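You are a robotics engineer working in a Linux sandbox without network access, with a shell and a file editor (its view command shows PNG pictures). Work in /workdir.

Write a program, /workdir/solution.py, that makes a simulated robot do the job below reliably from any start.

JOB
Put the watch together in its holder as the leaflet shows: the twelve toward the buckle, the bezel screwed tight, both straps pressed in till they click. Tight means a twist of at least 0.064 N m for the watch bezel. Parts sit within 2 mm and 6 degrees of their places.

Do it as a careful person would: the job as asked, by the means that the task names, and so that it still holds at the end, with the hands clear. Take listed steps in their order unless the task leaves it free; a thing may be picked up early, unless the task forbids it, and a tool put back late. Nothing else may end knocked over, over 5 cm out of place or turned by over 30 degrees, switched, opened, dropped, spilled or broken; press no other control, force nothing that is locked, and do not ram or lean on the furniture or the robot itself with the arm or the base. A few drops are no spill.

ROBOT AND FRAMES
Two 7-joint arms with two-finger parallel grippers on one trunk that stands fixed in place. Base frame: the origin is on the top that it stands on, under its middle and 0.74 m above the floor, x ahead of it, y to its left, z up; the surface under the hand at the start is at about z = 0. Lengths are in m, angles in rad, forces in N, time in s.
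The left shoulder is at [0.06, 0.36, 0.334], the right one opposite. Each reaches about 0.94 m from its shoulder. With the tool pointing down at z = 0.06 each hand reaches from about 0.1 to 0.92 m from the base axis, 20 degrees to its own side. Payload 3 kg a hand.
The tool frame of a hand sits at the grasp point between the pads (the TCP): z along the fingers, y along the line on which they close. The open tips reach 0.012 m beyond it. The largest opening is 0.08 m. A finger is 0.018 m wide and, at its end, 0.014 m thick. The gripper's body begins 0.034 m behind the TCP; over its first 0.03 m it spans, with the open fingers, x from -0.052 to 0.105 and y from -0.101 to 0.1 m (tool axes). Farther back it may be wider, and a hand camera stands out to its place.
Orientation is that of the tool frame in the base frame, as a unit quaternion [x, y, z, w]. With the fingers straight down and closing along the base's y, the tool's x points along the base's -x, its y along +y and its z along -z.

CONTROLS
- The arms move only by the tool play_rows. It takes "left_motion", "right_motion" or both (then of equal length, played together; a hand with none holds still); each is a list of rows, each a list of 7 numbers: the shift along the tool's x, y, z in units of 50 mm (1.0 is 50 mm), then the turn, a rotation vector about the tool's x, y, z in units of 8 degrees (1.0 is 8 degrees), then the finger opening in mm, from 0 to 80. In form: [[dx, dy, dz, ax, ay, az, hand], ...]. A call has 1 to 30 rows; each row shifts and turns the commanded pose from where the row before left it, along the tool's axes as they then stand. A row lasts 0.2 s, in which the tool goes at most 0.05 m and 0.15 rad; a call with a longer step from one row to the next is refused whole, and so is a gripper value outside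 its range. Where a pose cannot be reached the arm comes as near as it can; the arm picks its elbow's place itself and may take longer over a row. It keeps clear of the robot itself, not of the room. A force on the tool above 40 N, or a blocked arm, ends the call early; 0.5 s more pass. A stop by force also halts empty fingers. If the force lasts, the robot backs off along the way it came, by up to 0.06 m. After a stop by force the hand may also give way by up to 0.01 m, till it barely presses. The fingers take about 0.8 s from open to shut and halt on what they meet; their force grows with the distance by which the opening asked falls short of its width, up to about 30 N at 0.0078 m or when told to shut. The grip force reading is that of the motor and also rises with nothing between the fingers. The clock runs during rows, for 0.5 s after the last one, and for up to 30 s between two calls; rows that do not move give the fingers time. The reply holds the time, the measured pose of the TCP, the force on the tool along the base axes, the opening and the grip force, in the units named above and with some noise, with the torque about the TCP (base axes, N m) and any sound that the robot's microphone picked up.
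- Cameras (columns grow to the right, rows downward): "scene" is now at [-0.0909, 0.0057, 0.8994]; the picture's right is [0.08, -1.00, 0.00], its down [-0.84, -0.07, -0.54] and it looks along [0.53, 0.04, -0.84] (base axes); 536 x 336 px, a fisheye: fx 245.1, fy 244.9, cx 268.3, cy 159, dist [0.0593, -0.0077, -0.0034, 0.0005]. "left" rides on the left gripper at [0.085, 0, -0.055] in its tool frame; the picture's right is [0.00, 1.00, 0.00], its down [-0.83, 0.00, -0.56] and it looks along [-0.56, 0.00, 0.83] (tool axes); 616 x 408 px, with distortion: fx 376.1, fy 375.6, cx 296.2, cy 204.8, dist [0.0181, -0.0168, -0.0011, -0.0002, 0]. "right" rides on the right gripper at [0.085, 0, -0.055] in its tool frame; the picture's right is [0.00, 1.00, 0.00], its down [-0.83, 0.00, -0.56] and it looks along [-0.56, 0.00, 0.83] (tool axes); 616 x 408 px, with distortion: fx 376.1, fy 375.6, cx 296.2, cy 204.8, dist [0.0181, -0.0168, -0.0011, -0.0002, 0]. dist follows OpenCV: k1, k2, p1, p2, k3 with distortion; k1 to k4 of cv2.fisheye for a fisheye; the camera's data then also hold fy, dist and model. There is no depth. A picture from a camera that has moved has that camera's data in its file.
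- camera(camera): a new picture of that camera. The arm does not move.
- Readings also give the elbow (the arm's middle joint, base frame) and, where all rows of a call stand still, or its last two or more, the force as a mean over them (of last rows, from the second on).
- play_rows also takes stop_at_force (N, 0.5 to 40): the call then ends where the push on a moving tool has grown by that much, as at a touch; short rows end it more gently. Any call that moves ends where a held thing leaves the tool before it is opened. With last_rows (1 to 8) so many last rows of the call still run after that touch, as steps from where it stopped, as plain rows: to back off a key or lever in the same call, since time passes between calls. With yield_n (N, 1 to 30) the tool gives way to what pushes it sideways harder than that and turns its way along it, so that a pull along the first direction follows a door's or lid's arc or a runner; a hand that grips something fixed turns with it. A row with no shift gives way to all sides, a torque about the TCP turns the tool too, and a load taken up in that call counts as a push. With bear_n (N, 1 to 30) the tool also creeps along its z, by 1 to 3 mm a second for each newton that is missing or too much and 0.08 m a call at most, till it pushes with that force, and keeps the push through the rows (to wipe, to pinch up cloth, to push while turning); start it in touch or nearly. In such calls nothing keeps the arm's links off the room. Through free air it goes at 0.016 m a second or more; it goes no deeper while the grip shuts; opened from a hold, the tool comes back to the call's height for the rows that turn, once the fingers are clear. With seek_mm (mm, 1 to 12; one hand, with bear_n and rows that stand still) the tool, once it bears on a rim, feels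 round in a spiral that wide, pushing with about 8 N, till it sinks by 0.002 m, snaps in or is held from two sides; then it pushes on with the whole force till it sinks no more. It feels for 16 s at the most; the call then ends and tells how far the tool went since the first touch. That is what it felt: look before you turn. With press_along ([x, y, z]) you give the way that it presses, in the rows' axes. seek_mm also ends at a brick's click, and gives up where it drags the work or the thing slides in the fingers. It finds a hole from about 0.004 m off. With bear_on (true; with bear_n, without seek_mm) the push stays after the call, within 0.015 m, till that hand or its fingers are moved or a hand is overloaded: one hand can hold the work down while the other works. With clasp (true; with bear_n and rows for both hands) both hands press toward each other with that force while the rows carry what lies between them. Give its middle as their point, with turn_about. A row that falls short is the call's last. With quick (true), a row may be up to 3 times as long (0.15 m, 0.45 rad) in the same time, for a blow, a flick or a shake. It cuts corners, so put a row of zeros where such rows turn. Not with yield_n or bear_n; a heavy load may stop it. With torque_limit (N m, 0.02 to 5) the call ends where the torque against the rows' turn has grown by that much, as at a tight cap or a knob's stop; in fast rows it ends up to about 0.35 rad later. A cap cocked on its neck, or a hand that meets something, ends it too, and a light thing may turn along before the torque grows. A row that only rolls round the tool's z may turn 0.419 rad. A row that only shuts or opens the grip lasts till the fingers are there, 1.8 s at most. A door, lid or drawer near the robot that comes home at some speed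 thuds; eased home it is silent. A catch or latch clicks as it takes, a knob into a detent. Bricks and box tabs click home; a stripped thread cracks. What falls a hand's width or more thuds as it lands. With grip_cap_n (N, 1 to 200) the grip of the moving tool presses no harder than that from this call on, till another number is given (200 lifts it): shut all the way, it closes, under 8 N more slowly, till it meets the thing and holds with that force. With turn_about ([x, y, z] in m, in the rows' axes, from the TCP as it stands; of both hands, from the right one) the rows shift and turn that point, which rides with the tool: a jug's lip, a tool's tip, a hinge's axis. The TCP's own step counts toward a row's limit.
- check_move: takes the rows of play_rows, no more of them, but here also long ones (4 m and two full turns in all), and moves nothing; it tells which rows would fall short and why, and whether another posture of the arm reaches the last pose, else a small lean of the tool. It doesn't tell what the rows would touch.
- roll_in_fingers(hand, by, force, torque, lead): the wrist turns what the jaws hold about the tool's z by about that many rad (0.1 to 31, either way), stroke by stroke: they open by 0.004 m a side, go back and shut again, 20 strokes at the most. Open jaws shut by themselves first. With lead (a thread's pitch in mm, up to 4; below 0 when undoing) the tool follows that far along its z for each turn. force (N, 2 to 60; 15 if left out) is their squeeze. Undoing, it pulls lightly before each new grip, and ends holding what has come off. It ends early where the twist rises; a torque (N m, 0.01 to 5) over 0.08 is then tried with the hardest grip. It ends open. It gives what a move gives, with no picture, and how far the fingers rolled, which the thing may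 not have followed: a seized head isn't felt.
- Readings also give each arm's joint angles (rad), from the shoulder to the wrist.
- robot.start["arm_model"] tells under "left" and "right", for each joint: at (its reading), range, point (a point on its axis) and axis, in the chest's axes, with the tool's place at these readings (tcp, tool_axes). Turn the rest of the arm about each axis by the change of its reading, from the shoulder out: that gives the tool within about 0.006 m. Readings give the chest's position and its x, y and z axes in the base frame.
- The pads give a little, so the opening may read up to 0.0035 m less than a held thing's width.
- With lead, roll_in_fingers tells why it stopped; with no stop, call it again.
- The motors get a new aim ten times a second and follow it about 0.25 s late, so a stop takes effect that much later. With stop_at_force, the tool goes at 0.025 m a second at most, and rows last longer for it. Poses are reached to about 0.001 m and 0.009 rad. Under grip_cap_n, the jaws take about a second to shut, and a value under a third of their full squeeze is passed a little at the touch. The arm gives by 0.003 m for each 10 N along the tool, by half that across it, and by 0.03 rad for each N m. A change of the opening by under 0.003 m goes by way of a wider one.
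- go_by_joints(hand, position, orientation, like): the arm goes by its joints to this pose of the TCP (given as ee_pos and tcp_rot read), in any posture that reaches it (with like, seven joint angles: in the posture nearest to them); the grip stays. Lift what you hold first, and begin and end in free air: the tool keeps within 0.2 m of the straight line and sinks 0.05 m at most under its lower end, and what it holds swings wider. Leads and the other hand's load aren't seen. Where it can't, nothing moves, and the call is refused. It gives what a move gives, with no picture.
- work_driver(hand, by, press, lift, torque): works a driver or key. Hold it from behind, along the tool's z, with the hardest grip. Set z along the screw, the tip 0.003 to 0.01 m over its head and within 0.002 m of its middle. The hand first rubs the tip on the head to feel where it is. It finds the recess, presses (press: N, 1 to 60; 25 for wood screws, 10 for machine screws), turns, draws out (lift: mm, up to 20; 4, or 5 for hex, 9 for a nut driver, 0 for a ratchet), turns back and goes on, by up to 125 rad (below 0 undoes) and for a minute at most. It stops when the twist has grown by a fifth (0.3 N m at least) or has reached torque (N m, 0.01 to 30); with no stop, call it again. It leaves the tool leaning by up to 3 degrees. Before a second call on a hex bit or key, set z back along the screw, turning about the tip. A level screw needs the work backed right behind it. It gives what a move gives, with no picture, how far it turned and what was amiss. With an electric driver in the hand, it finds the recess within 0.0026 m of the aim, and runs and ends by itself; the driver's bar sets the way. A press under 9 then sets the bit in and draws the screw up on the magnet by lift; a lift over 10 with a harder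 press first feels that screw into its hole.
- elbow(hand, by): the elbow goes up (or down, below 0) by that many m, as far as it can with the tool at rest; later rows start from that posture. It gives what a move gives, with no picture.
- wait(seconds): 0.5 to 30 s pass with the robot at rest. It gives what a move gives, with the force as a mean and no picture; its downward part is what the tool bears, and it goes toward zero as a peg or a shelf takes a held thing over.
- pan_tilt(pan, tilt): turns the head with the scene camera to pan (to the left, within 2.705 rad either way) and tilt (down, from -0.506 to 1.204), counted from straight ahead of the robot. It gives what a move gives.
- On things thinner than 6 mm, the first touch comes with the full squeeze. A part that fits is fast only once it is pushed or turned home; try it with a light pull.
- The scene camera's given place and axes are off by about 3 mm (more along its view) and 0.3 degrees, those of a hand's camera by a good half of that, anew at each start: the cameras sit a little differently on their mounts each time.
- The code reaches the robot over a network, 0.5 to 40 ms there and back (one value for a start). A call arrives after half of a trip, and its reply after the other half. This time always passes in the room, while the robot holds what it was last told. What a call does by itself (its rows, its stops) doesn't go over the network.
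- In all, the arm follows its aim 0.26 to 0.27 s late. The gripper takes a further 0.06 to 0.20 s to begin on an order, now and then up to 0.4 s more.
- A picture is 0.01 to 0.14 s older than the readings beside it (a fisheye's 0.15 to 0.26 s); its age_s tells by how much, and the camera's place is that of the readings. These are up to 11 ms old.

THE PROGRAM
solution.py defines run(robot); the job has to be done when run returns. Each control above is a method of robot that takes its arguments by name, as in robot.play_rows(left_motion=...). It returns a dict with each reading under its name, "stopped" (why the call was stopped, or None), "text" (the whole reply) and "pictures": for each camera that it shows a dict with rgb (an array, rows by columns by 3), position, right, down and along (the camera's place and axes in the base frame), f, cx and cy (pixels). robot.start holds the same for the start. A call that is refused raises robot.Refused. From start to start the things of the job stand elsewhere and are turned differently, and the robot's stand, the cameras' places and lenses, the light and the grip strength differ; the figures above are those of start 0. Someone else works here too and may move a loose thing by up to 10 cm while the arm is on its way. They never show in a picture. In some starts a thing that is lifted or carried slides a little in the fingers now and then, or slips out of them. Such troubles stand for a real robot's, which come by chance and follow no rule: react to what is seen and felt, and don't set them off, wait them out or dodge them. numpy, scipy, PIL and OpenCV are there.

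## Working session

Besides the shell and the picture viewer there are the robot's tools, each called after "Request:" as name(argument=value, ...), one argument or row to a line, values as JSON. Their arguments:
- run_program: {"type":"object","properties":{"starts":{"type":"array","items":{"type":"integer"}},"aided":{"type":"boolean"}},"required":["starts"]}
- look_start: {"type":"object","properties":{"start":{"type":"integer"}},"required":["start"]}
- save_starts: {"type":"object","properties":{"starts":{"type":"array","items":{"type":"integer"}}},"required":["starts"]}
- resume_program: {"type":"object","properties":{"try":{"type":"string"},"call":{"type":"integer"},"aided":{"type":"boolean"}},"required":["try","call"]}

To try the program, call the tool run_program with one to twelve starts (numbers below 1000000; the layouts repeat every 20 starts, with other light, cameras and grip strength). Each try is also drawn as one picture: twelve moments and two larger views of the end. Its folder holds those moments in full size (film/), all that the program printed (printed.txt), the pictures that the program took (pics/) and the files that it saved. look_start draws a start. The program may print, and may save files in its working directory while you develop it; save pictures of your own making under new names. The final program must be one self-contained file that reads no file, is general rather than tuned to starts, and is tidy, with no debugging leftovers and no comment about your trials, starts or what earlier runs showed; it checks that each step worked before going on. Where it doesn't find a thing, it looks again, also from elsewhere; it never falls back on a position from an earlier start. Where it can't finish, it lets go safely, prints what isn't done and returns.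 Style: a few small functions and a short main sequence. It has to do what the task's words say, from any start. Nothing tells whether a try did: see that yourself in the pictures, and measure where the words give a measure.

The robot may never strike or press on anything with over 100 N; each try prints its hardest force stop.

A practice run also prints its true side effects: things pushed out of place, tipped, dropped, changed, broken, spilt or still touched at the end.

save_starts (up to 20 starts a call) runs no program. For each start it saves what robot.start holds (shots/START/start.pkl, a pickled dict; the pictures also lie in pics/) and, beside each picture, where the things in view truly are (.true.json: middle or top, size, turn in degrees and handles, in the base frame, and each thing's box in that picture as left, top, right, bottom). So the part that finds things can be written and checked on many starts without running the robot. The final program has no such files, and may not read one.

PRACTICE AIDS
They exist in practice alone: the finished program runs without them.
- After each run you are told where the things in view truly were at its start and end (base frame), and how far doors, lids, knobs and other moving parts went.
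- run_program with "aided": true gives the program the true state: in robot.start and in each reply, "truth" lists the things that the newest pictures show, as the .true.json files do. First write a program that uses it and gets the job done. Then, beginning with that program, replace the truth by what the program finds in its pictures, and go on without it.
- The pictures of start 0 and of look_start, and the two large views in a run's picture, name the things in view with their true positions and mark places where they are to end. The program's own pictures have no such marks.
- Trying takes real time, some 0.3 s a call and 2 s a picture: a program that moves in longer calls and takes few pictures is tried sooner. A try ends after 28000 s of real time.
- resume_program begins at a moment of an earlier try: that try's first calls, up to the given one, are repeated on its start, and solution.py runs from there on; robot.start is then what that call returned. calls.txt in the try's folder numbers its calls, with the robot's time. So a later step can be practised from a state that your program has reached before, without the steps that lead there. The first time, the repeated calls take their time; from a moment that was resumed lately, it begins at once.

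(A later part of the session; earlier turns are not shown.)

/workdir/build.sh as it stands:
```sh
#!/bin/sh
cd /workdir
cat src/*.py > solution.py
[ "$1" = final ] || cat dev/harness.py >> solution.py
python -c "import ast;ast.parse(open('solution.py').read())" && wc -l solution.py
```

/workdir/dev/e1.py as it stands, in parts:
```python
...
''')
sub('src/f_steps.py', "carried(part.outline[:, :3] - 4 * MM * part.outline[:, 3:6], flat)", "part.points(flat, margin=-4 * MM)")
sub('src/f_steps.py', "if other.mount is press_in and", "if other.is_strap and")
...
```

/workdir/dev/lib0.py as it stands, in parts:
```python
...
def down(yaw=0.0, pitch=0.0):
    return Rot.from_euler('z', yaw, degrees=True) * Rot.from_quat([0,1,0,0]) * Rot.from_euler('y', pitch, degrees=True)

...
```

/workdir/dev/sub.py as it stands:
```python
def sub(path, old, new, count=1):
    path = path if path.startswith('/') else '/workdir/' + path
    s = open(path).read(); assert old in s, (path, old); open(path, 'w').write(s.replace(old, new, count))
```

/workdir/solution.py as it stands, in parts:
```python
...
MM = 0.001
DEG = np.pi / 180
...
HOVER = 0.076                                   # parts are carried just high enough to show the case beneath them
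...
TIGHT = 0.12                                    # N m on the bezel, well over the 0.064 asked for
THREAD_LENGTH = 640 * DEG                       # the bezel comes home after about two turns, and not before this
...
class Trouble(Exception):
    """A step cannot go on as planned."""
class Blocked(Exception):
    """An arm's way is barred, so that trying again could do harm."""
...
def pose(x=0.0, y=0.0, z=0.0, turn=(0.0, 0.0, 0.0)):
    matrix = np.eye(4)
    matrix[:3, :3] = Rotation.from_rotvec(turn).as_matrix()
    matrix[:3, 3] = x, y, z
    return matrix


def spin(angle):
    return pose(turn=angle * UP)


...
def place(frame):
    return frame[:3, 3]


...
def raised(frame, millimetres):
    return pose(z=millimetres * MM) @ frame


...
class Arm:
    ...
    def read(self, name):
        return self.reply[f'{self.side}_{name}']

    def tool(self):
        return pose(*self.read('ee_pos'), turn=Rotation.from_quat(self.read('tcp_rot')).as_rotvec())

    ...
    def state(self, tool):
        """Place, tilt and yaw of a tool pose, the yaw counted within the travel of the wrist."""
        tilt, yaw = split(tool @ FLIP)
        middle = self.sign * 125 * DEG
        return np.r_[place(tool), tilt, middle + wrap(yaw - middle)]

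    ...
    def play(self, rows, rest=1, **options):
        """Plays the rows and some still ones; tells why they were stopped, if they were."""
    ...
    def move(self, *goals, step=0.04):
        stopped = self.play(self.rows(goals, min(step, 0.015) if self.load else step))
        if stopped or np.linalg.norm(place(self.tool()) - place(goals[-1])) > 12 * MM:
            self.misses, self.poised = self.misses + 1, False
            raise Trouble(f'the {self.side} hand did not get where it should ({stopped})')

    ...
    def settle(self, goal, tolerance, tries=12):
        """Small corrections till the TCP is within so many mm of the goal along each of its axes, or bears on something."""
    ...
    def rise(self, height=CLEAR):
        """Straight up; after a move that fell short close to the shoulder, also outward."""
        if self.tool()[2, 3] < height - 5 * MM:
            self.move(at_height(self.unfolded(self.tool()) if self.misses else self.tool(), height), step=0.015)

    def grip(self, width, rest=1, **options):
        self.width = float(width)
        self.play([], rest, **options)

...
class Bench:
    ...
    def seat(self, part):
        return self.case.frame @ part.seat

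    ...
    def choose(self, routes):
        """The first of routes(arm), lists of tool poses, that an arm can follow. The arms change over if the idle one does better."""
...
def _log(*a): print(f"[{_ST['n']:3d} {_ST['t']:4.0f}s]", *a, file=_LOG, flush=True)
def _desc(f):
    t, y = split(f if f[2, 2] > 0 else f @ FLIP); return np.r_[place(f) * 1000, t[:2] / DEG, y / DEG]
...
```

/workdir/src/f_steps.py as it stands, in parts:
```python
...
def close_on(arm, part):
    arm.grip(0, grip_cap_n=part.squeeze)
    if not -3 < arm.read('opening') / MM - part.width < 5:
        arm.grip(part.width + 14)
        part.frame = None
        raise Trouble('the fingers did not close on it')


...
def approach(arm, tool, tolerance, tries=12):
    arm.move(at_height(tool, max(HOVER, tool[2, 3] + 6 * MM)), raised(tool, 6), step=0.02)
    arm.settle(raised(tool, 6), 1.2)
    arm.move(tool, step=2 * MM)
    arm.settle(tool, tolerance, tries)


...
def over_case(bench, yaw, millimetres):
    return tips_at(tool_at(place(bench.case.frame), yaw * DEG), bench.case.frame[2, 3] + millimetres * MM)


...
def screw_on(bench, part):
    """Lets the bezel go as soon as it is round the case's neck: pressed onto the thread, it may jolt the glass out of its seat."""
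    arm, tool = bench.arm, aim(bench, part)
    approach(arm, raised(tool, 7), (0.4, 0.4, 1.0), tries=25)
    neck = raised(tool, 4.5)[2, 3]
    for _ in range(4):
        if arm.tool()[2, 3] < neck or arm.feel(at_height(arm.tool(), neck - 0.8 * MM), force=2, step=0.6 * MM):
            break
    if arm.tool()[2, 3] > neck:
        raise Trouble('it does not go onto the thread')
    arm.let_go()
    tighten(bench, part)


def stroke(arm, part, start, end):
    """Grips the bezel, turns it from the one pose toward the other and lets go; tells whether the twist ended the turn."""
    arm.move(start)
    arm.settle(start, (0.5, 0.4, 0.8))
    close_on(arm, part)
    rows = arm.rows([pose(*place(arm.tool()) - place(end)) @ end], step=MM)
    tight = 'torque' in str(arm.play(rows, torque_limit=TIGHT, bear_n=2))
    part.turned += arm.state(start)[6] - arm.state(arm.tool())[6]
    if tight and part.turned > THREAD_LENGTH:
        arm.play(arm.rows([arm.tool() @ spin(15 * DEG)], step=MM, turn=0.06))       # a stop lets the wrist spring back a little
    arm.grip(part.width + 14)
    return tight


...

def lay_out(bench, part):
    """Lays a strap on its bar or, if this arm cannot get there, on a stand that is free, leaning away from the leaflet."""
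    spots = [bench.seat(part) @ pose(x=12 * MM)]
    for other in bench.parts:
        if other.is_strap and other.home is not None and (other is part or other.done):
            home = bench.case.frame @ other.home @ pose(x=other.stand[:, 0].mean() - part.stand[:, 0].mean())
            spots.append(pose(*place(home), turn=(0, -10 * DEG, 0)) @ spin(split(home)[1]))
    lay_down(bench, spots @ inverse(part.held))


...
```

```bash
cd /workdir/dev; python - <<'E'
from sub import sub
s=open('/workdir/src/f_steps.py').read()
a=s.index('def stroke('); b=s.index('def lay_out(')
new='''def twist(arm):
    """Turns on a little, as a stop lets the wrist spring back; gives the twist that then rests on the bezel."""
    arm.play(arm.rows([arm.tool() @ spin(10 * DEG)], step=MM, turn=0.05))
    return arm.read('ft_torque')[2]


def stroke(arm, part, start, end):
    """Grips the bezel, turns it from the one pose toward the other and lets go; tells whether it withstood the full twist."""
    arm.move(start)
    arm.settle(start, (0.5, 0.4, 0.8))
    close_on(arm, part)
    rows = arm.rows([pose(*place(arm.tool()) - place(end)) @ end], step=MM)
    stopped = 'torque' in str(arm.play(rows, torque_limit=TIGHT, bear_n=2))
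    part.turned += arm.state(start)[6] - arm.state(arm.tool())[6]
    tight = stopped and any(twist(arm) > TIGHT for _ in range(4))
    arm.grip(part.width + 14)
    return tight


def tighten(bench, part):
    """Turns the bezel clockwise till it is tight. The light grip slides before the thread can strip.

    If it seizes early, it may be pinching the glass on the edge of the mouth: it is backed off, so that the glass can drop in."""
    bench.arm.rise(HOVER)
    start, end = bench.choose(lambda arm: [[over_case(bench, arm.sign * middle + yaw, -1) for yaw in (70, -70)] for middle in (90, 120, 150)])
    arm = bench.arm
    arm.width = part.width + 14
    approach(arm, raised(start, 8), 1.0)
    if not any(stroke(arm, part, start, end) for _ in range(12)):
        raise Trouble('it does not get tight')
    if part.turned < THREAD_LENGTH:
        for _ in range(int(part.turned / (140 * DEG))):
            stroke(arm, part, end, start)
        raise Trouble('it seized before the end of its thread')
    part.fast = True


'''
open('/workdir/src/f_steps.py','w').write(s[:a]+new+s[b:])
sub('src/f_steps.py','''    """Lets the bezel go as soon as it is round the case's neck: pressed onto the thread, it may jolt the glass out of its seat."""''','''    """Lowers the bezel gently till it is round the case's neck, then screws it down."""''')
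E
cd ..; ./build.sh; echo "WHICH, TIMES = ['spacer','movement','rim','glass','bezel'], 1" > /tmp/h; cat > dev/exp_slip1.py <<'E'

# ======== experiment: drop one round part (chosen by the start) on purpose while it is carried; no straps
_play, _DROPS, _T0 = Arm.play, {}, _time.time()
def _play2(self, rows, rest=1, **options):
    if _time.time() - _T0 > 1500: raise Blocked('experiment timed out')
    if 'rnd' not in _ST:
        _ST['rnd'] = np.random.default_rng(int(self.robot.start['pictures']['scene']['rgb'].sum()))
        _ST['which'] = _ST['rnd'].choice(['spacer', 'movement', 'rim', 'glass', 'bezel'], 2, replace=False)
    rnd, part = _ST['rnd'], self.load
    if part and any(k in part.name for k in _ST['which']) and part.name not in _DROPS and not options and 4 < len(rows) < 28 and np.abs(np.array(rows)[:, :2]).sum() > 1.0:
        _DROPS[part.name] = 1
        k = int(rnd.integers(1, len(rows)))
        rows = [list(r) for r in rows[:k + 3]]
        for r in rows[k:]: r[6] = part.width + 10
        self.reply = self.robot.play_rows(**{f'{self.side}_motion': rows + [[0.0] * 6 + [part.width + 10]] * 3})
        _log('DROP', part.name, _desc(self.tool()))
        print('DROP', part.name)
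        return _play(self, [], 1)
    return _play(self, rows, rest, **options)
Arm.play = _play2
_wp = watch_parts
_assemble = assemble
def assemble(bench, part):
    if part.is_strap: part.done = True
    else: _assemble(bench, part)
E
cat dev/exp_slip1.py >> solution.py
```

```text
1235 solution.py
```

Request:
run_program(
  starts=[240,241,243,244,246,248,249,250,254,256,258,259],
  aided=true,
)

```text
start 240: the program ran to its end; ended at 423 s after 325 calls; force stops 1, the hardest at 40 N; side effects: none; picture: runs/071_start240/film.png
truly, at the start (base frame, m): watch movement middle [0.303, 0.1, 0.026], turned -115.0 degrees; watch bezel middle [0.243, -0.168, 0.027], turned -90.0 degrees; buckle strap middle [0.367, -0.113, 0.024], turned -90.0 degrees; long watch strap middle [0.367, 0.111, 0.023], turned -90.0 degrees; watch leaflet middle [0.549, -0.047, 0.133], turned -81.0 degrees; cloth basket middle [0.423, -0.5, 0.04], turned -90.0 degrees; pink polishing cloth middle [0.341, -0.484, 0.04]; purple display cloth middle [0.487, -0.548, 0.034]; yellow dusting cloth middle [0.353, -0.583, 0.045]; watch board middle [0.288, 0.0, 0.018], turned -90.0 degrees; open watch case middle [0.236, 0.0, 0.035], turned -90.0 degrees
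truly, at the end (base frame, m): watch movement middle [0.238, 0.0, 0.034], turned -92.0 degrees; dial rim middle [0.238, -0.001, 0.038], turned -91.0 degrees; watch glass middle [0.238, -0.001, 0.04], turned -79.0 degrees; watch bezel middle [0.238, -0.001, 0.04], turned -93.0 degrees; buckle strap middle [0.367, -0.113, 0.024], turned -90.0 degrees; long watch strap middle [0.367, 0.111, 0.023], turned -90.0 degrees
DROP spacer ring
spacer ring: it slipped out of the fingers
DROP glass
glass: it slipped out of the fingers
glass: it slipped out of the fingers
bezel: it slipped out of the fingers
The watch is together.
calls 325 robot s 423 real s 619

start 241: the program ran to its end; ended at 393 s after 303 calls; force stops 0; side effects: none; picture: runs/071_start241/film.png
truly, at the start (base frame, m): watch movement middle [0.303, 0.1, 0.026], turned -115.0 degrees; watch bezel middle [0.243, -0.168, 0.027], turned -90.0 degrees; buckle strap middle [0.367, -0.113, 0.024], turned -90.0 degrees; long watch strap middle [0.367, 0.111, 0.023], turned -90.0 degrees; watch leaflet middle [0.527, -0.091, 0.133], turned -89.0 degrees; watch board middle [0.288, 0.0, 0.018], turned -90.0 degrees; open watch case middle [0.236, 0.0, 0.035], turned -90.0 degrees; cloth basket middle [0.423, -0.5, 0.04], turned -90.0 degrees
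truly, at the end (base frame, m): watch movement middle [0.238, -0.001, 0.034], turned -89.0 degrees; dial rim middle [0.238, -0.001, 0.038], turned -90.0 degrees; watch glass middle [0.238, -0.001, 0.04], turned -87.0 degrees; watch bezel middle [0.238, -0.001, 0.04], turned -90.0 degrees; buckle strap middle [0.367, -0.113, 0.024], turned -90.0 degrees; long watch strap middle [0.367, 0.111, 0.023], turned -90.0 degrees
DROP spacer ring
spacer ring: it slipped out of the fingers
DROP movement
movement: it slipped out of the fingers
The watch is together.
calls 303 robot s 393 real s 568

start 243: the program ran to its end; ended at 442 s after 334 calls; force stops 0; side effects: none; picture: runs/071_start243/film.png
truly, at the start (base frame, m): watch movement middle [0.253, 0.2, 0.026], turned -115.0 degrees; watch bezel middle [0.193, -0.068, 0.027], turned -90.0 degrees; buckle strap middle [0.317, -0.013, 0.024], turned -90.0 degrees; long watch strap middle [0.317, 0.211, 0.023], turned -90.0 degrees; watch leaflet middle [0.473, 0.01, 0.133], turned -87.0 degrees; watch board middle [0.238, 0.1, 0.018], turned -90.0 degrees; open watch case middle [0.186, 0.1, 0.035], turned -90.0 degrees
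truly, at the end (base frame, m): watch bezel middle [0.188, 0.1, 0.04], turned -78.0 degrees; buckle strap middle [0.317, -0.013, 0.024], turned -90.0 degrees; long watch strap middle [0.317, 0.211, 0.023], turned -90.0 degrees
DROP dial rim
dial rim: it slipped out of the fingers
DROP bezel
bezel: it slipped out of the fingers
bezel: the fingers did not close on it
The watch is together.
calls 334 robot s 442 real s 658

start 244: the program ran to its end; ended at 355 s after 259 calls; force stops 0; side effects: none; picture: runs/071_start244/film.png
truly, at the start (base frame, m): watch movement middle [0.203, 0.15, 0.026], turned -115.0 degrees; watch bezel middle [0.143, -0.118, 0.027], turned -90.0 degrees; buckle strap middle [0.267, -0.063, 0.024], turned -90.0 degrees; long watch strap middle [0.267, 0.161, 0.023], turned -90.0 degrees; watch leaflet middle [0.436, 0.111, 0.133], turned -83.0 degrees
truly, at the end (base frame, m): watch movement middle [0.138, 0.05, 0.034], turned -95.0 degrees; dial rim middle [0.138, 0.05, 0.038], turned -91.0 degrees; watch glass middle [0.138, 0.05, 0.04], turned -92.0 degrees; watch bezel middle [0.138, 0.05, 0.04], turned -91.0 degrees; buckle strap middle [0.267, -0.063, 0.024], turned -90.0 degrees; long watch strap middle [0.267, 0.161, 0.023], turned -90.0 degrees
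DROP movement
movement: it slipped out of the fingers
DROP glass
glass: it slipped out of the fingers
The watch is together.
calls 259 robot s 355 real s 573

start 246: the program ran to its end; ended at 398 s after 318 calls; force stops 0; side effects: none; picture: runs/071_start246/film.png
truly, at the start (base frame, m): movement spacer ring middle [0.193, 0.215, 0.025], turned -90.0 degrees; watch movement middle [0.253, 0.15, 0.026], turned -115.0 degrees; watch bezel middle [0.193, -0.118, 0.027], turned -90.0 degrees; buckle strap middle [0.317, -0.063, 0.024], turned -90.0 degrees; long watch strap middle [0.317, 0.161, 0.023], turned -90.0 degrees; watch leaflet middle [0.524, 0.062, 0.133], turned -89.0 degrees; watch board middle [0.238, 0.05, 0.018], turned -90.0 degrees
truly, at the end (base frame, m): watch movement middle [0.187, 0.049, 0.034], turned -90.0 degrees; dial rim middle [0.187, 0.049, 0.038], turned -106.0 degrees; watch glass middle [0.187, 0.049, 0.04], turned -91.0 degrees; watch bezel middle [0.187, 0.049, 0.04], turned -91.0 degrees; buckle strap middle [0.316, -0.064, 0.024], turned -90.0 degrees; long watch strap middle [0.317, 0.16, 0.023], turned -90.0 degrees
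DROP dial rim
dial rim: it slipped out of the fingers
dial rim: it slipped out of the fingers
DROP bezel
bezel: it slipped out of the fingers
The watch is together.
calls 318 robot s 398 real s 601

start 248: the program ran to its end; ended at 332 s after 265 calls; force stops 0; side effects: none; picture: runs/071_start248/film.png
truly, at the start (base frame, m): watch movement middle [0.303, 0.2, 0.026], turned -115.0 degrees; watch bezel middle [0.243, -0.068, 0.027], turned -90.0 degrees; buckle strap middle [0.367, -0.013, 0.024], turned -90.0 degrees; long watch strap middle [0.367, 0.211, 0.023], turned -90.0 degrees; watch leaflet middle [0.552, 0.184, 0.133], turned -89.0 degrees
truly, at the end (base frame, m): watch bezel middle [0.238, 0.099, 0.04], turned -91.0 degrees; buckle strap middle [0.367, -0.013, 0.024], turned -90.0 degrees; long watch strap middle [0.367, 0.211, 0.023], turned -90.0 degrees
DROP dial rim
dial rim: it slipped out of the fingers
DROP bezel
bezel: it slipped out of the fingers
The watch is together.
calls 265 robot s 332 real s 559

start 249: the program ran to its end; ended at 587 s after 437 calls; force stops 0; side effects: none; picture: runs/071_start249/film.png
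truly, at the start (base frame, m): watch movement middle [0.303, 0.15, 0.026], turned -115.0 degrees; watch bezel middle [0.243, -0.118, 0.027], turned -90.0 degrees; buckle strap middle [0.367, -0.063, 0.024], turned -90.0 degrees; long watch strap middle [0.367, 0.161, 0.023], turned -90.0 degrees; watch leaflet middle [0.583, 0.055, 0.133], turned -90.0 degrees; watch board middle [0.288, 0.05, 0.018], turned -90.0 degrees; open watch case middle [0.236, 0.05, 0.035], turned -90.0 degrees
truly, at the end (base frame, m): watch movement middle [0.238, 0.05, 0.034], turned -91.0 degrees; dial rim middle [0.238, 0.05, 0.038], turned -91.0 degrees; watch glass middle [0.238, 0.05, 0.04], turned -98.0 degrees; watch bezel middle [0.238, 0.05, 0.04], turned -91.0 degrees; buckle strap middle [0.366, -0.064, 0.024], turned -90.0 degrees; long watch strap middle [0.367, 0.16, 0.023], turned -90.0 degrees
DROP glass
glass: it slipped out of the fingers
glass: it is caught on something
glass: it is caught on something
DROP bezel
bezel: it slipped out of the fingers
The watch is together.
calls 437 robot s 587 real s 721

start 250: the program ran to its end; ended at 1265 s after 928 calls; force stops 0; side effects: none; picture: runs/071_start250/film.png
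truly, at the start (base frame, m): watch movement middle [0.303, 0.25, 0.026], turned -115.0 degrees; watch bezel middle [0.243, -0.018, 0.027], turned -90.0 degrees; buckle strap middle [0.367, 0.037, 0.024], turned -90.0 degrees; long watch strap middle [0.367, 0.261, 0.023], turned -90.0 degrees; watch leaflet middle [0.558, 0.08, 0.133], turned -83.0 degrees; watch board middle [0.288, 0.15, 0.018], turned -90.0 degrees; open watch case middle [0.236, 0.15, 0.035], turned -90.0 degrees
truly, at the end (base frame, m): watch movement middle [0.243, 0.138, 0.035], turned -89.0 degrees; dial rim middle [0.082, 0.054, 0.001], turned 6.0 degrees; watch glass middle [0.317, 0.139, 0.024], turned -89.0 degrees; watch bezel middle [0.249, -0.028, 0.027], turned -89.0 degrees; buckle strap middle [0.372, 0.027, 0.024], turned -90.0 degrees; long watch strap middle [0.37, 0.251, 0.023], turned -89.0 degrees; open watch case middle [0.241, 0.138, 0.035], turned -90.0 degrees; watch board middle [0.293, 0.138, 0.018], turned -89.0 degrees; watch leaflet middle [0.558, 0.08, 0.133], turned -83.0 degrees
DROP dial rim
dial rim: it slipped out of the fingers
Stopped: experiment timed out.
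The hand could not be drawn back: experiment timed out.
Not done: dial rim, glass, bezel, buckle strap, long strap.
calls 928 robot s 1261 real s 1507

start 254: the program ran to its end; ended at 366 s after 313 calls; force stops 0; side effects: none; picture: runs/071_start254/film.png
truly, at the start (base frame, m): watch movement middle [0.303, 0.3, 0.026], turned -115.0 degrees; watch bezel middle [0.243, 0.032, 0.027], turned -90.0 degrees; buckle strap middle [0.367, 0.087, 0.024], turned -90.0 degrees; long watch strap middle [0.367, 0.311, 0.023], turned -90.0 degrees; watch leaflet middle [0.53, 0.145, 0.133], turned -86.0 degrees; watch board middle [0.288, 0.2, 0.018], turned -90.0 degrees; open watch case middle [0.236, 0.2, 0.035], turned -90.0 degrees; pink polishing cloth middle [0.341, -0.284, 0.04]; cloth basket middle [0.423, -0.3, 0.04], turned -90.0 degrees
truly, at the end (base frame, m): watch bezel middle [0.238, 0.2, 0.04], turned -97.0 degrees; buckle strap middle [0.367, 0.087, 0.024], turned -90.0 degrees; long watch strap middle [0.367, 0.311, 0.023], turned -90.0 degrees
DROP movement
movement: it slipped out of the fingers
DROP dial rim
dial rim: it slipped out of the fingers
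The watch is together.
calls 313 robot s 366 real s 576

start 256: the program ran to its end; ended at 877 s after 707 calls; force stops 0; side effects: none; picture: runs/071_start256/film.png
truly, at the start (base frame, m): movement spacer ring middle [0.243, 0.165, 0.025], turned -90.0 degrees; watch movement middle [0.303, 0.1, 0.026], turned -115.0 degrees; watch bezel middle [0.243, -0.168, 0.027], turned -90.0 degrees; buckle strap middle [0.367, -0.113, 0.024], turned -90.0 degrees; long watch strap middle [0.367, 0.111, 0.023], turned -90.0 degrees; watch leaflet middle [0.543, -0.1, 0.133], turned -83.0 degrees; cloth basket middle [0.423, -0.5, 0.04], turned -90.0 degrees; pink polishing cloth middle [0.341, -0.484, 0.04]; watch board middle [0.288, 0.0, 0.018], turned -90.0 degrees; purple display cloth middle [0.487, -0.548, 0.034]; open watch case middle [0.236, 0.0, 0.035], turned -90.0 degrees
truly, at the end (base frame, m): watch movement middle [0.236, 0.001, 0.034], turned -95.0 degrees; dial rim middle [0.236, 0.001, 0.038], turned -165.0 degrees; watch glass middle [0.272, -0.002, 0.022], turned -89.0 degrees; watch bezel middle [0.236, 0.001, 0.04], turned -93.0 degrees; buckle strap middle [0.365, -0.112, 0.024], turned -90.0 degrees; long watch strap middle [0.366, 0.112, 0.023], turned -90.0 degrees
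dial rim: it slipped out of the fingers
DROP glass
glass: it slipped out of the fingers
glass: it is caught on something
glass: it is caught on something
glass: it is caught on something
glass: it is caught on something
glass: it is caught on something
glass: it is caught on something
glass: it is caught on something
DROP bezel
bezel: it slipped out of the fingers
The watch is together.
calls 707 robot s 877 real s 1072

start 258: the program ran to its end; ended at 429 s after 325 calls; force stops 0; side effects: none; picture: runs/071_start258/film.png
truly, at the start (base frame, m): watch movement middle [0.253, 0.15, 0.026], turned -115.0 degrees; watch bezel middle [0.193, -0.118, 0.027], turned -90.0 degrees; buckle strap middle [0.317, -0.063, 0.024], turned -90.0 degrees; long watch strap middle [0.317, 0.161, 0.023], turned -90.0 degrees; watch leaflet middle [0.494, 0.066, 0.133], turned -97.0 degrees
truly, at the end (base frame, m): watch movement middle [0.188, 0.05, 0.034], turned -92.0 degrees; dial rim middle [0.188, 0.05, 0.038], turned -91.0 degrees; watch glass middle [0.188, 0.05, 0.04], turned -89.0 degrees; watch bezel middle [0.188, 0.05, 0.04], turned -90.0 degrees; buckle strap middle [0.317, -0.063, 0.024], turned -90.0 degrees; long watch strap middle [0.317, 0.161, 0.023], turned -90.0 degrees
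DROP spacer ring
spacer ring: it slipped out of the fingers
DROP bezel
bezel: it slipped out of the fingers
The watch is together.
calls 325 robot s 429 real s 596

start 259: the program ran to its end; ended at 694 s after 557 calls; force stops 1, the hardest at 40 N; side effects: none; picture: runs/071_start259/film.png
truly, at the start (base frame, m): watch movement middle [0.253, 0.1, 0.026], turned -115.0 degrees; watch bezel middle [0.193, -0.168, 0.027], turned -90.0 degrees; buckle strap middle [0.317, -0.113, 0.024], turned -90.0 degrees; long watch strap middle [0.317, 0.111, 0.023], turned -90.0 degrees; watch leaflet middle [0.501, -0.048, 0.133], turned -98.0 degrees; cloth basket middle [0.373, -0.5, 0.04], turned -90.0 degrees; purple display cloth middle [0.437, -0.548, 0.034]; pink polishing cloth middle [0.291, -0.484, 0.04]
truly, at the end (base frame, m): watch movement middle [0.189, 0.002, 0.034], turned -90.0 degrees; dial rim middle [0.189, 0.002, 0.038], turned -91.0 degrees; watch glass middle [0.189, 0.002, 0.04], turned -96.0 degrees; watch bezel middle [0.188, 0.002, 0.04], turned -90.0 degrees; buckle strap middle [0.318, -0.11, 0.024], turned -90.0 degrees; long watch strap middle [0.317, 0.114, 0.023], turned -90.0 degrees
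DROP movement
movement: it slipped out of the fingers
DROP glass
glass: it slipped out of the fingers
glass: it is caught on something
glass: it is caught on something
glass: it is caught on something
glass: it is caught on something
glass: it is caught on something
glass: it is caught on something
The watch is together.
calls 557 robot s 694 real s 839
```

```bash
cd /workdir; ls; wc -l src/*; cat build.sh; ls runs | tail -30
```

```text
build.sh
dev
pics
runs
shots
solution.py
src
start0
  101 src/a_head.py
   98 src/b_parts.py
  122 src/c_view.py
  149 src/d_arm.py
  212 src/e_bench.py
  398 src/f_steps.py
   78 src/g_main.py
 1158 total
#!/bin/sh
cd /workdir
cat src/*.py > solution.py
[ "$1" = final ] || cat dev/harness.py >> solution.py
python -c "import ast;ast.parse(open('solution.py').read())" && wc -l solution.py
065_start216
065_start222
066_start222
067_start222
068_start222
069_start222
070_start222
070_start223
070_start224
070_start225
070_start226
070_start227
070_start229
070_start230
070_start231
070_start232
070_start235
070_start239
071_start240
071_start241
071_start243
071_start244
071_start246
071_start248
071_start249
071_start250
071_start254
071_start256
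071_start258
071_start259
```

```bash
cd /workdir; cat src/a_head.py src/b_parts.py src/c_view.py
```

```text
"""Assembles the watch in its holder: spacer, movement, dial rim, glass, bezel, then both straps."""
import re
from contextlib import contextmanager
from copy import copy
from dataclasses import dataclass
from functools import cache
from heapq import heappop, heappush
from itertools import product, takewhile
from operator import itemgetter
from typing import Callable

import cv2
import numpy as np
from scipy.fft import fft2, ifft2
from scipy.spatial import cKDTree
from scipy.spatial.transform import Rotation

MM = 0.001
DEG = np.pi / 180
UP = np.array([0.0, 0.0, 1.0])
TIP = 12 * MM                                   # the fingertips reach this far beyond the TCP
CLEAR = 0.09                                    # at this height of the TCP the hand passes over everything on the board
HOVER = 0.076                                   # parts are carried just high enough to show the case beneath them
SHOULDER = np.array([0.06, 0.36])               # the left one
ROOM = 0.33                                     # nearer to its shoulder an arm folds up and moves less truly
GOOD = 0.65                                     # an outline that scores more is taken as recognised
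TIGHT = 0.12                                    # N m on the bezel, well over the 0.064 asked for
THREAD_LENGTH = 640 * DEG                       # the bezel comes home after about two turns, and not before this
MEETING = np.array([0.37, 0.0, 0.38])           # here the two hands can face each other, above the leaflet's top
STATIONS = np.array([(0.06, 0.0, 0.25), (0.02, 0.12, 0.25), (0.02, -0.12, 0.25), (-0.03, 0.0, 0.3)])   # from the board's middle


class Trouble(Exception):
    """A step cannot go on as planned."""


class Blocked(Exception):
    """An arm's way is barred, so that trying again could do harm."""


# ---------------------------------------------------------------- poses (4 x 4 matrices)

def pose(x=0.0, y=0.0, z=0.0, turn=(0.0, 0.0, 0.0)):
    matrix = np.eye(4)
    matrix[:3, :3] = Rotation.from_rotvec(turn).as_matrix()
    matrix[:3, 3] = x, y, z
    return matrix


def spin(angle):
    return pose(turn=angle * UP)


FLIP = pose(turn=(0.0, np.pi, 0.0))             # turns a frame with z up into a tool pointing down
inverse = np.linalg.inv
rank = itemgetter(0)


def place(frame):
    return frame[:3, 3]


def carried(points, frames):
    """Points given in a frame, or in each of a stack of frames, as seen from outside it."""
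    return points @ np.swapaxes(frames[..., :3, :3], -1, -2) + frames[..., None, :3, 3]


def apart(one, other):
    return np.linalg.norm(place(one)[:2] - place(other)[:2])


def split(frame):
    """The tilt (a level rotation vector) and the yaw of a frame whose z points more or less up."""
    axis = np.cross(UP, frame[:3, 2])
    tilt = axis * np.arccos(np.clip(frame[2, 2], -1, 1)) / max(np.linalg.norm(axis), 1e-9)
    level = pose(turn=-tilt) @ frame
    return tilt, np.arctan2(level[1, 0], level[0, 0])


def level(frame):
    return pose(*place(frame)) @ spin(split(frame)[1])


def slant(frame):
    return np.linalg.norm(split(frame)[0])


def tool_at(point, yaw, tilt=(0.0, 0.0, 0.0)):
    return pose(*point, turn=tilt) @ spin(yaw) @ FLIP


def at_height(frame, z):
    return pose(z=z - frame[2, 3]) @ frame


def raised(frame, millimetres):
    return pose(z=millimetres * MM) @ frame


def wrap(angle):
    return (angle + np.pi) % (2 * np.pi) - np.pi


# ---------------------------------------------------------------- what the things look like
# An outline is a table of edge points: place, outward normal, height of the wall below it, and the colour
# contrast (inside less outside) that marks it. Lengths are written in mm.

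LIGHT = np.array([1.0, 1.0, 1.0])
PALE = np.array([5.0, 1.0, 1.0])
BLUE = np.array([-4.0, -2.0, 6.0])
PINK = np.array([6.0, -6.0, 0.0])
COPPER = np.array([10.0, -2.0, -5.0])
LEATHER = np.array([8.0, -6.0, 0.0])
GREEN = np.array([-13.0, 11.0, 0.0])
GLASSY = np.array([-6.0, -6.0, 16.0])
THREAD = np.array([-4.0, 6.0, 6.0])


def edge_table(points, normals, wall, contrast):
    count = len(points)
    normals = np.broadcast_to(normals / np.linalg.norm(normals, axis=-1, keepdims=True), (count, 3))
    return np.column_stack([points * MM, normals, np.full(count, wall * MM), np.tile(contrast, (count, 1))])


def circle(radius, centre, contrast, wall=0.0, hole=False, arc=(0, 360), count=48):
    angles = (arc[0] + (arc[1] - arc[0]) * (np.arange(count) + 0.5) / count) * DEG
    outward = np.column_stack([np.cos(angles), np.sin(angles), np.zeros(count)])
    return edge_table(centre + radius * outward, -outward if hole else outward, wall, contrast)


def line(start, end, outward, contrast, wall=0.0, count=8):
    return edge_table(np.linspace(start, end, count), np.array(outward), wall, contrast)


def flat_top(x, y, z):
    xs, ys = (np.linspace(low, high, int((high - low) / 4) + 1) for low, high in (x, y))
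    return MM * np.array([(u, v, z) for u in xs for v in ys])


def round_top(radius):
    return np.vstack([circle(ring, (0, 0, 0), LIGHT, count=int(2 * ring))[:, :3] for ring in np.arange(radius, 0, -4)])


def mirrored(*edges, axis=1):
    edges = np.vstack(edges)
    image = edges.copy()
    image[:, [axis, axis + 3]] *= -1
    return np.vstack([edges, image])


# In the tool frame.
OPEN_PADS = mirrored(line((8.2, 41.5, 10.8), (8.2, 48, 10.8), (0, 0, 1), -LIGHT, count=10),
                     line((8.2, 49.55, -3.5), (8.2, 49.55, 9), (0, 1, 0), -LIGHT, count=16),
                     line((7.2, 48.3, -4.7), (-2.8, 48.3, -4.7), (0, 1, 0), -LIGHT, count=12))
FINGER_HULL = MM * np.array([(10, -0.5, 12), (10, 15, 12), (-10, -0.5, 12), (-10, -0.5, -6), (13, 30, -22), (-12, 12, -22)])
BODY = MM * np.array([(-52, -30, -34), (-52, 30, -34), (105, 0, -34), (0, -100, -34), (0, 100, -34)])

# Around the middle of the board.
LEAFLET = (0.54, 128)                           # it stands no nearer than this: mm ahead for each mm up, and at its foot
MAT = mirrored(mirrored(line((5, 103, 0), (195, 103, 0), (0, 1, 0), GREEN, count=20),
                        line((203, 5, 0), (203, 95, 0), (1, 0, 0), GREEN, count=10)), axis=0)

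# In the case's frame: the middle of its mouth, x toward the twelve, the crown at -y.
LUGS = mirrored(mirrored(line((23, 14, -7), (29.5, 14, -7), (0, 1, 0), LIGHT),
                         line((30.1, 11.8, -6), (30.1, 13, -6), (1, 0, 0), LIGHT, wall=0.8, count=2),
                         line((29, 1, -9.9), (29, 9, -9.9), (1, 0, 0), LIGHT, wall=1.7, count=4)), axis=0)
PEGS = mirrored(mirrored(circle(2.7, (19.8, 17.7, -7), LIGHT, arc=(0, 180), count=5)), axis=0)
CROWN = mirrored(line((0.5, -27, -7.3), (2.2, -27, -7.3), (0, -1, 0), LIGHT, count=4),
                 line((3.2, -25, -7.3), (3.2, -26.3, -7.3), (1, 0, 0), LIGHT, count=2), axis=0)
CASE = np.vstack([LUGS, PEGS, CROWN])
HEAD = circle(23, (0, 0, 2), LIGHT)[:, :3]      # the bezel's top, which hides some of the above
FLOOR = -33 * MM                                # the mat
HOLDER = np.vstack([flat_top((-31, 32), (-23, 25), -12), flat_top((-123, 99), (-6.5, 6.5), -10),
                    CASE[:, :3], round_top(21)])
BOARD_EDGE = np.vstack([flat_top((x, x), (-56, 156), -33) for x in (-206, 206)] + [flat_top((-206, 206), (y, y), -33) for y in (-56, 156)])
MIDDLE = pose(y=50 * MM)                        # of the board
CLEARINGS = [pose(x * MM, 72 * MM, FLOOR) for x in (-158, -50, 50, 158)]        # the widest bare spots of the mat

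# In each part's own frame: the middle of its underside; for a strap, under its rolled end with x along it.
SPACER = np.vstack([circle(18.1, (0, 0, 3.5), PALE, wall=3.5), circle(14, (0, 0, 3.5), PALE, wall=3.5, hole=True)])
FLOWER = np.vstack([circle(3.7, (-8, 0, 4.7), PINK, count=24)]
                   + [circle(1.6, (x, y, 4.8), -LIGHT, count=6) for x, y in ((-8.9, 5.3), (-8.6, -5.4), (-4.4, -4.3))])
DIAL = np.vstack([circle(18.2, (0, 0, 4.7), PALE, wall=1.2, count=40), FLOWER])
RIM = np.vstack([circle(18.1, (0, 0, 1.5), BLUE, wall=1.8), circle(15.6, (0, 0, 1.5), BLUE, wall=1.8, hole=True)])
GLASS = circle(18, (0, 0, 1.6), GLASSY, wall=2.2, count=72)
BEZEL = np.vstack([circle(23.2, (0, 0, 7), COPPER, wall=7), circle(17, (0, 0, 7), COPPER, wall=3, hole=True)])
STRAP_ROOT = mirrored(line((0.35, 1, 3.6), (0.35, 9, 3.6), (-1, 0, 0), LEATHER, wall=2.8, count=6),
                      line((5, 10.9, 2.5), (50, 9.85, 2.5), (0, 1, 0), LEATHER, wall=2.5, count=16))
BUCKLE_STRAP = np.vstack([STRAP_ROOT, mirrored(line((74.2, 2.5, 2.7), (74.2, 8, 2.7), (1, 0, 0), LEATHER, count=5),
                                               line((77, 9.1, 1.5), (86, 9.1, 1.5), (0, -1, 0), LIGHT, count=5),
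                                               line((77, 11.8, 1.5), (86, 11.8, 1.5), (0, 1, 0), LIGHT, count=5),
                                               line((89.3, 2, 1.5), (89.3, 8, 1.5), (1, 0, 0), LIGHT, count=3))])
LONG_STRAP = np.vstack([STRAP_ROOT, mirrored(line((76, 9.5, 2.6), (94, 9.15, 2.6), (0, 1, 0), LEATHER, wall=2.5, count=10),
                                             line((96.5, 8.7, 2.5), (104.5, 3.6, 2.5), (2, 3, 0), LEATHER, wall=2.5))])
STITCHES = mirrored(line((9, 8.4, 2.5), (53, 7.5, 2.5), (0, -1, 0), THREAD, count=40))      # on a strap's upper side only

# What shows of the spacer and the dial against the copper, once they are in the case.
SPACER_INSET = circle(14, (0, 0, 3.5), 1.5 * BLUE, wall=4, hole=True)
DIAL_INSET = np.vstack([circle(17.5, (0, 0, 5.3), 1.5 * BLUE, count=24), FLOWER])


# ---------------------------------------------------------------- seeing

class View:
    """A picture with its camera; colours are kept as logarithms, so that contrasts do not depend on the light."""

    def __init__(self, picture):
        self.picture = picture
        self.frame = np.eye(4)
        self.frame[:3] = np.column_stack([picture[key] for key in ('right', 'down', 'along', 'position')])
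        self.colour = np.log(cv2.GaussianBlur(picture['rgb'].astype(np.float32), (0, 0), 0.7) + 8)
        self.clear = np.ones(self.colour.shape[:2], np.float32)

    def pixels(self, points):
        x, y, z = np.moveaxis((points - place(self.frame)) @ self.frame[:3, :3], -1, 0)
        x, y, k = x / np.maximum(z, MM), y / np.maximum(z, MM), self.picture['dist']
        square = x * x + y * y
        if self.picture['model'] == 'fisheye':
            angle = np.arctan(np.sqrt(square))
            gain = angle * np.polyval([*k[3::-1], 1], angle ** 2) / np.sqrt(square + 1e-12)
            x, y = x * gain, y * gain
        else:
            gain = np.polyval([k[4], k[1], k[0], 1], np.minimum(square, 2))
            x, y = (x * gain + 2 * k[2] * x * y + k[3] * (square + 2 * x * x),
                    y * gain + 2 * k[3] * x * y + k[2] * (square + 2 * y * y))
        u, v = self.picture['f'] * x + self.picture['cx'], self.picture['fy'] * y + self.picture['cy']
        return np.stack([u, v], -1).astype(np.float32)

    def sample(self, points):
        return cv2.remap(self.colour, self.pixels(points), None, cv2.INTER_LINEAR, borderMode=cv2.BORDER_REPLICATE)

    def sees(self, points):
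        return cv2.remap(self.clear, self.pixels(points), None, cv2.INTER_LINEAR, borderValue=0) > 0.99

    def seen_from(self, frame):
        """The same picture, taken by a camera at another frame."""
        view = copy(self)
        view.frame = frame
        return view

    def without(self, points):
        """The same picture, blind to all that lies within the hull of these points."""
        view = copy(self)
        view.clear = cv2.fillConvexPoly(self.clear.copy(), cv2.convexHull(self.pixels(points).astype(np.int32)), 0)
        return view

    def agreement(self, edges, frames, reach):
        """For each frame, how well each edge point shows its contrast (-1 to 1); the first frame decides which are in view."""
        points, normals, wall, contrast = edges[:, :3], edges[:, 3:6], edges[:, 6], edges[:, 7:]
        camera = place(inverse(frames[0]) @ self.frame)
        feet = points - np.outer(wall * (np.sum((camera - points) * normals, axis=1) > 0), UP)
        shown = self.sees(carried(points, frames[:1]))[0]
        if not shown.any():
            return np.zeros((len(frames), 0))
        reach = max(reach, np.linalg.norm(camera) / self.picture['f'])
        inside, outside = (self.sample(carried(spots[shown], frames)) for spots in (points - reach * normals, feet + reach * normals))
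        return np.tanh(np.sum((inside - outside) * contrast[shown], axis=-1))

    def slopes(self, ground, contrast):
        """Over a level grid of points, the way a contrast rises (as complex numbers); strong and weak edges count nearly alike."""
        tone = cv2.GaussianBlur(self.sample(ground) @ np.float32(contrast), (0, 0), 0.7)
        slope = 2.5 * (np.gradient(tone, axis=0) + 1j * np.gradient(tone, axis=1))
        return slope / np.hypot(1, np.abs(slope)) * self.sees(ground)


def score(edges, views, frames, reach=0.8 * MM):
    found = np.hstack([view.agreement(edges, frames, reach) for view in views])
    return found.sum(axis=1) / max(found.shape[1], 0.6 * len(edges))


def within(shift, turn):
    return np.r_[np.broadcast_to(shift, 3) * MM, np.broadcast_to(turn, 3) * DEG]


def fit(edges, views, guess, spread, pivot=None, rounds=30, count=240):
    """The frame near the guess at which the edges match the views best, and its score.

    It evolves a cloud of trial frames; spread is the guess's uncertainty along and about the pivot's axes."""
    pivot = guess @ pose(*edges[:, :3].mean(axis=0)) if pivot is None else pivot
    random = np.random.default_rng(0)
    mean, cloud = np.zeros(6), np.eye(6)

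    def frames(trials):
        moves = np.tile(np.eye(4), (len(trials), 1, 1))
        moves[:, :3, 3] = trials[:, :3] * spread[:3]
        moves[:, :3, :3] = Rotation.from_rotvec(trials[:, 3:] * spread[3:]).as_matrix()
        return pivot @ moves @ (inverse(pivot) @ guess)

    for reach in np.geomspace(1.5 * MM, 0.3 * MM, rounds):
        trials = np.vstack([mean, random.multivariate_normal(mean, cloud, count)])
        merit = score(edges, views, frames(trials), reach) - 0.003 * np.sum(trials ** 2, axis=1)
        best = trials[np.argsort(-merit)[:count // 10]]
        cloud = 0.5 * cloud + 0.5 * (best - mean).T @ (best - mean) / len(best)
        mean = best.mean(axis=0)
    return frames(mean[None])[0], score(edges, views, frames(mean[None]))[0]


def stencil(edges, yaw, shape, cell):
    """The inward normals (as complex numbers) of an outline turned by yaw, drawn around the corner of a grid."""
    points, normals = ((edges[:, first] + 1j * edges[:, first + 1]) * np.exp(1j * yaw) for first in (0, 3))
    image = np.zeros(shape, np.complex64)
    np.add.at(image, (np.rint(points.real / cell).astype(int), np.rint(points.imag / cell).astype(int)), -normals)
    return image


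def candidates(edges, views, centre, yaws, cell=1.5 * MM, count=5):
    """The level frames around the centre at which the outline matches the views best."""
    steps = np.arange(-200, 200) * cell
    grounds = [np.stack(np.broadcast_arrays(centre[0] + steps[:, None], centre[1] + steps, height), -1)
               for height in np.arange(2, 48, 6) * MM]
    groups = [edges[(edges[:, 7:] == contrast).all(axis=1)] for contrast in np.unique(edges[:, 7:], axis=0)]
    slopes = [fft2([sum(view.slopes(ground, group[0, 7:]) for view in views) for ground in grounds]) for group in groups]
    match = np.array([ifft2(sum(slope * fft2(stencil(group, yaw, slope.shape[1:], cell)).conj()
                                for slope, group in zip(slopes, groups))).real.copy() for yaw in yaws])
    best, frames = match.max(axis=(0, 1)), []
    for _ in range(count):
        i, j = np.unravel_index(best.argmax(), best.shape)
        turn, level = np.unravel_index(match[:, :, i, j].argmax(), match.shape[:2])
        frames.append(pose(*grounds[level][i, j] - edges[:, 2].mean() * UP) @ spin(yaws[turn]))
        best[max(i - 10, 0):i + 10, max(j - 10, 0):j + 10] = 0
    return frames
```

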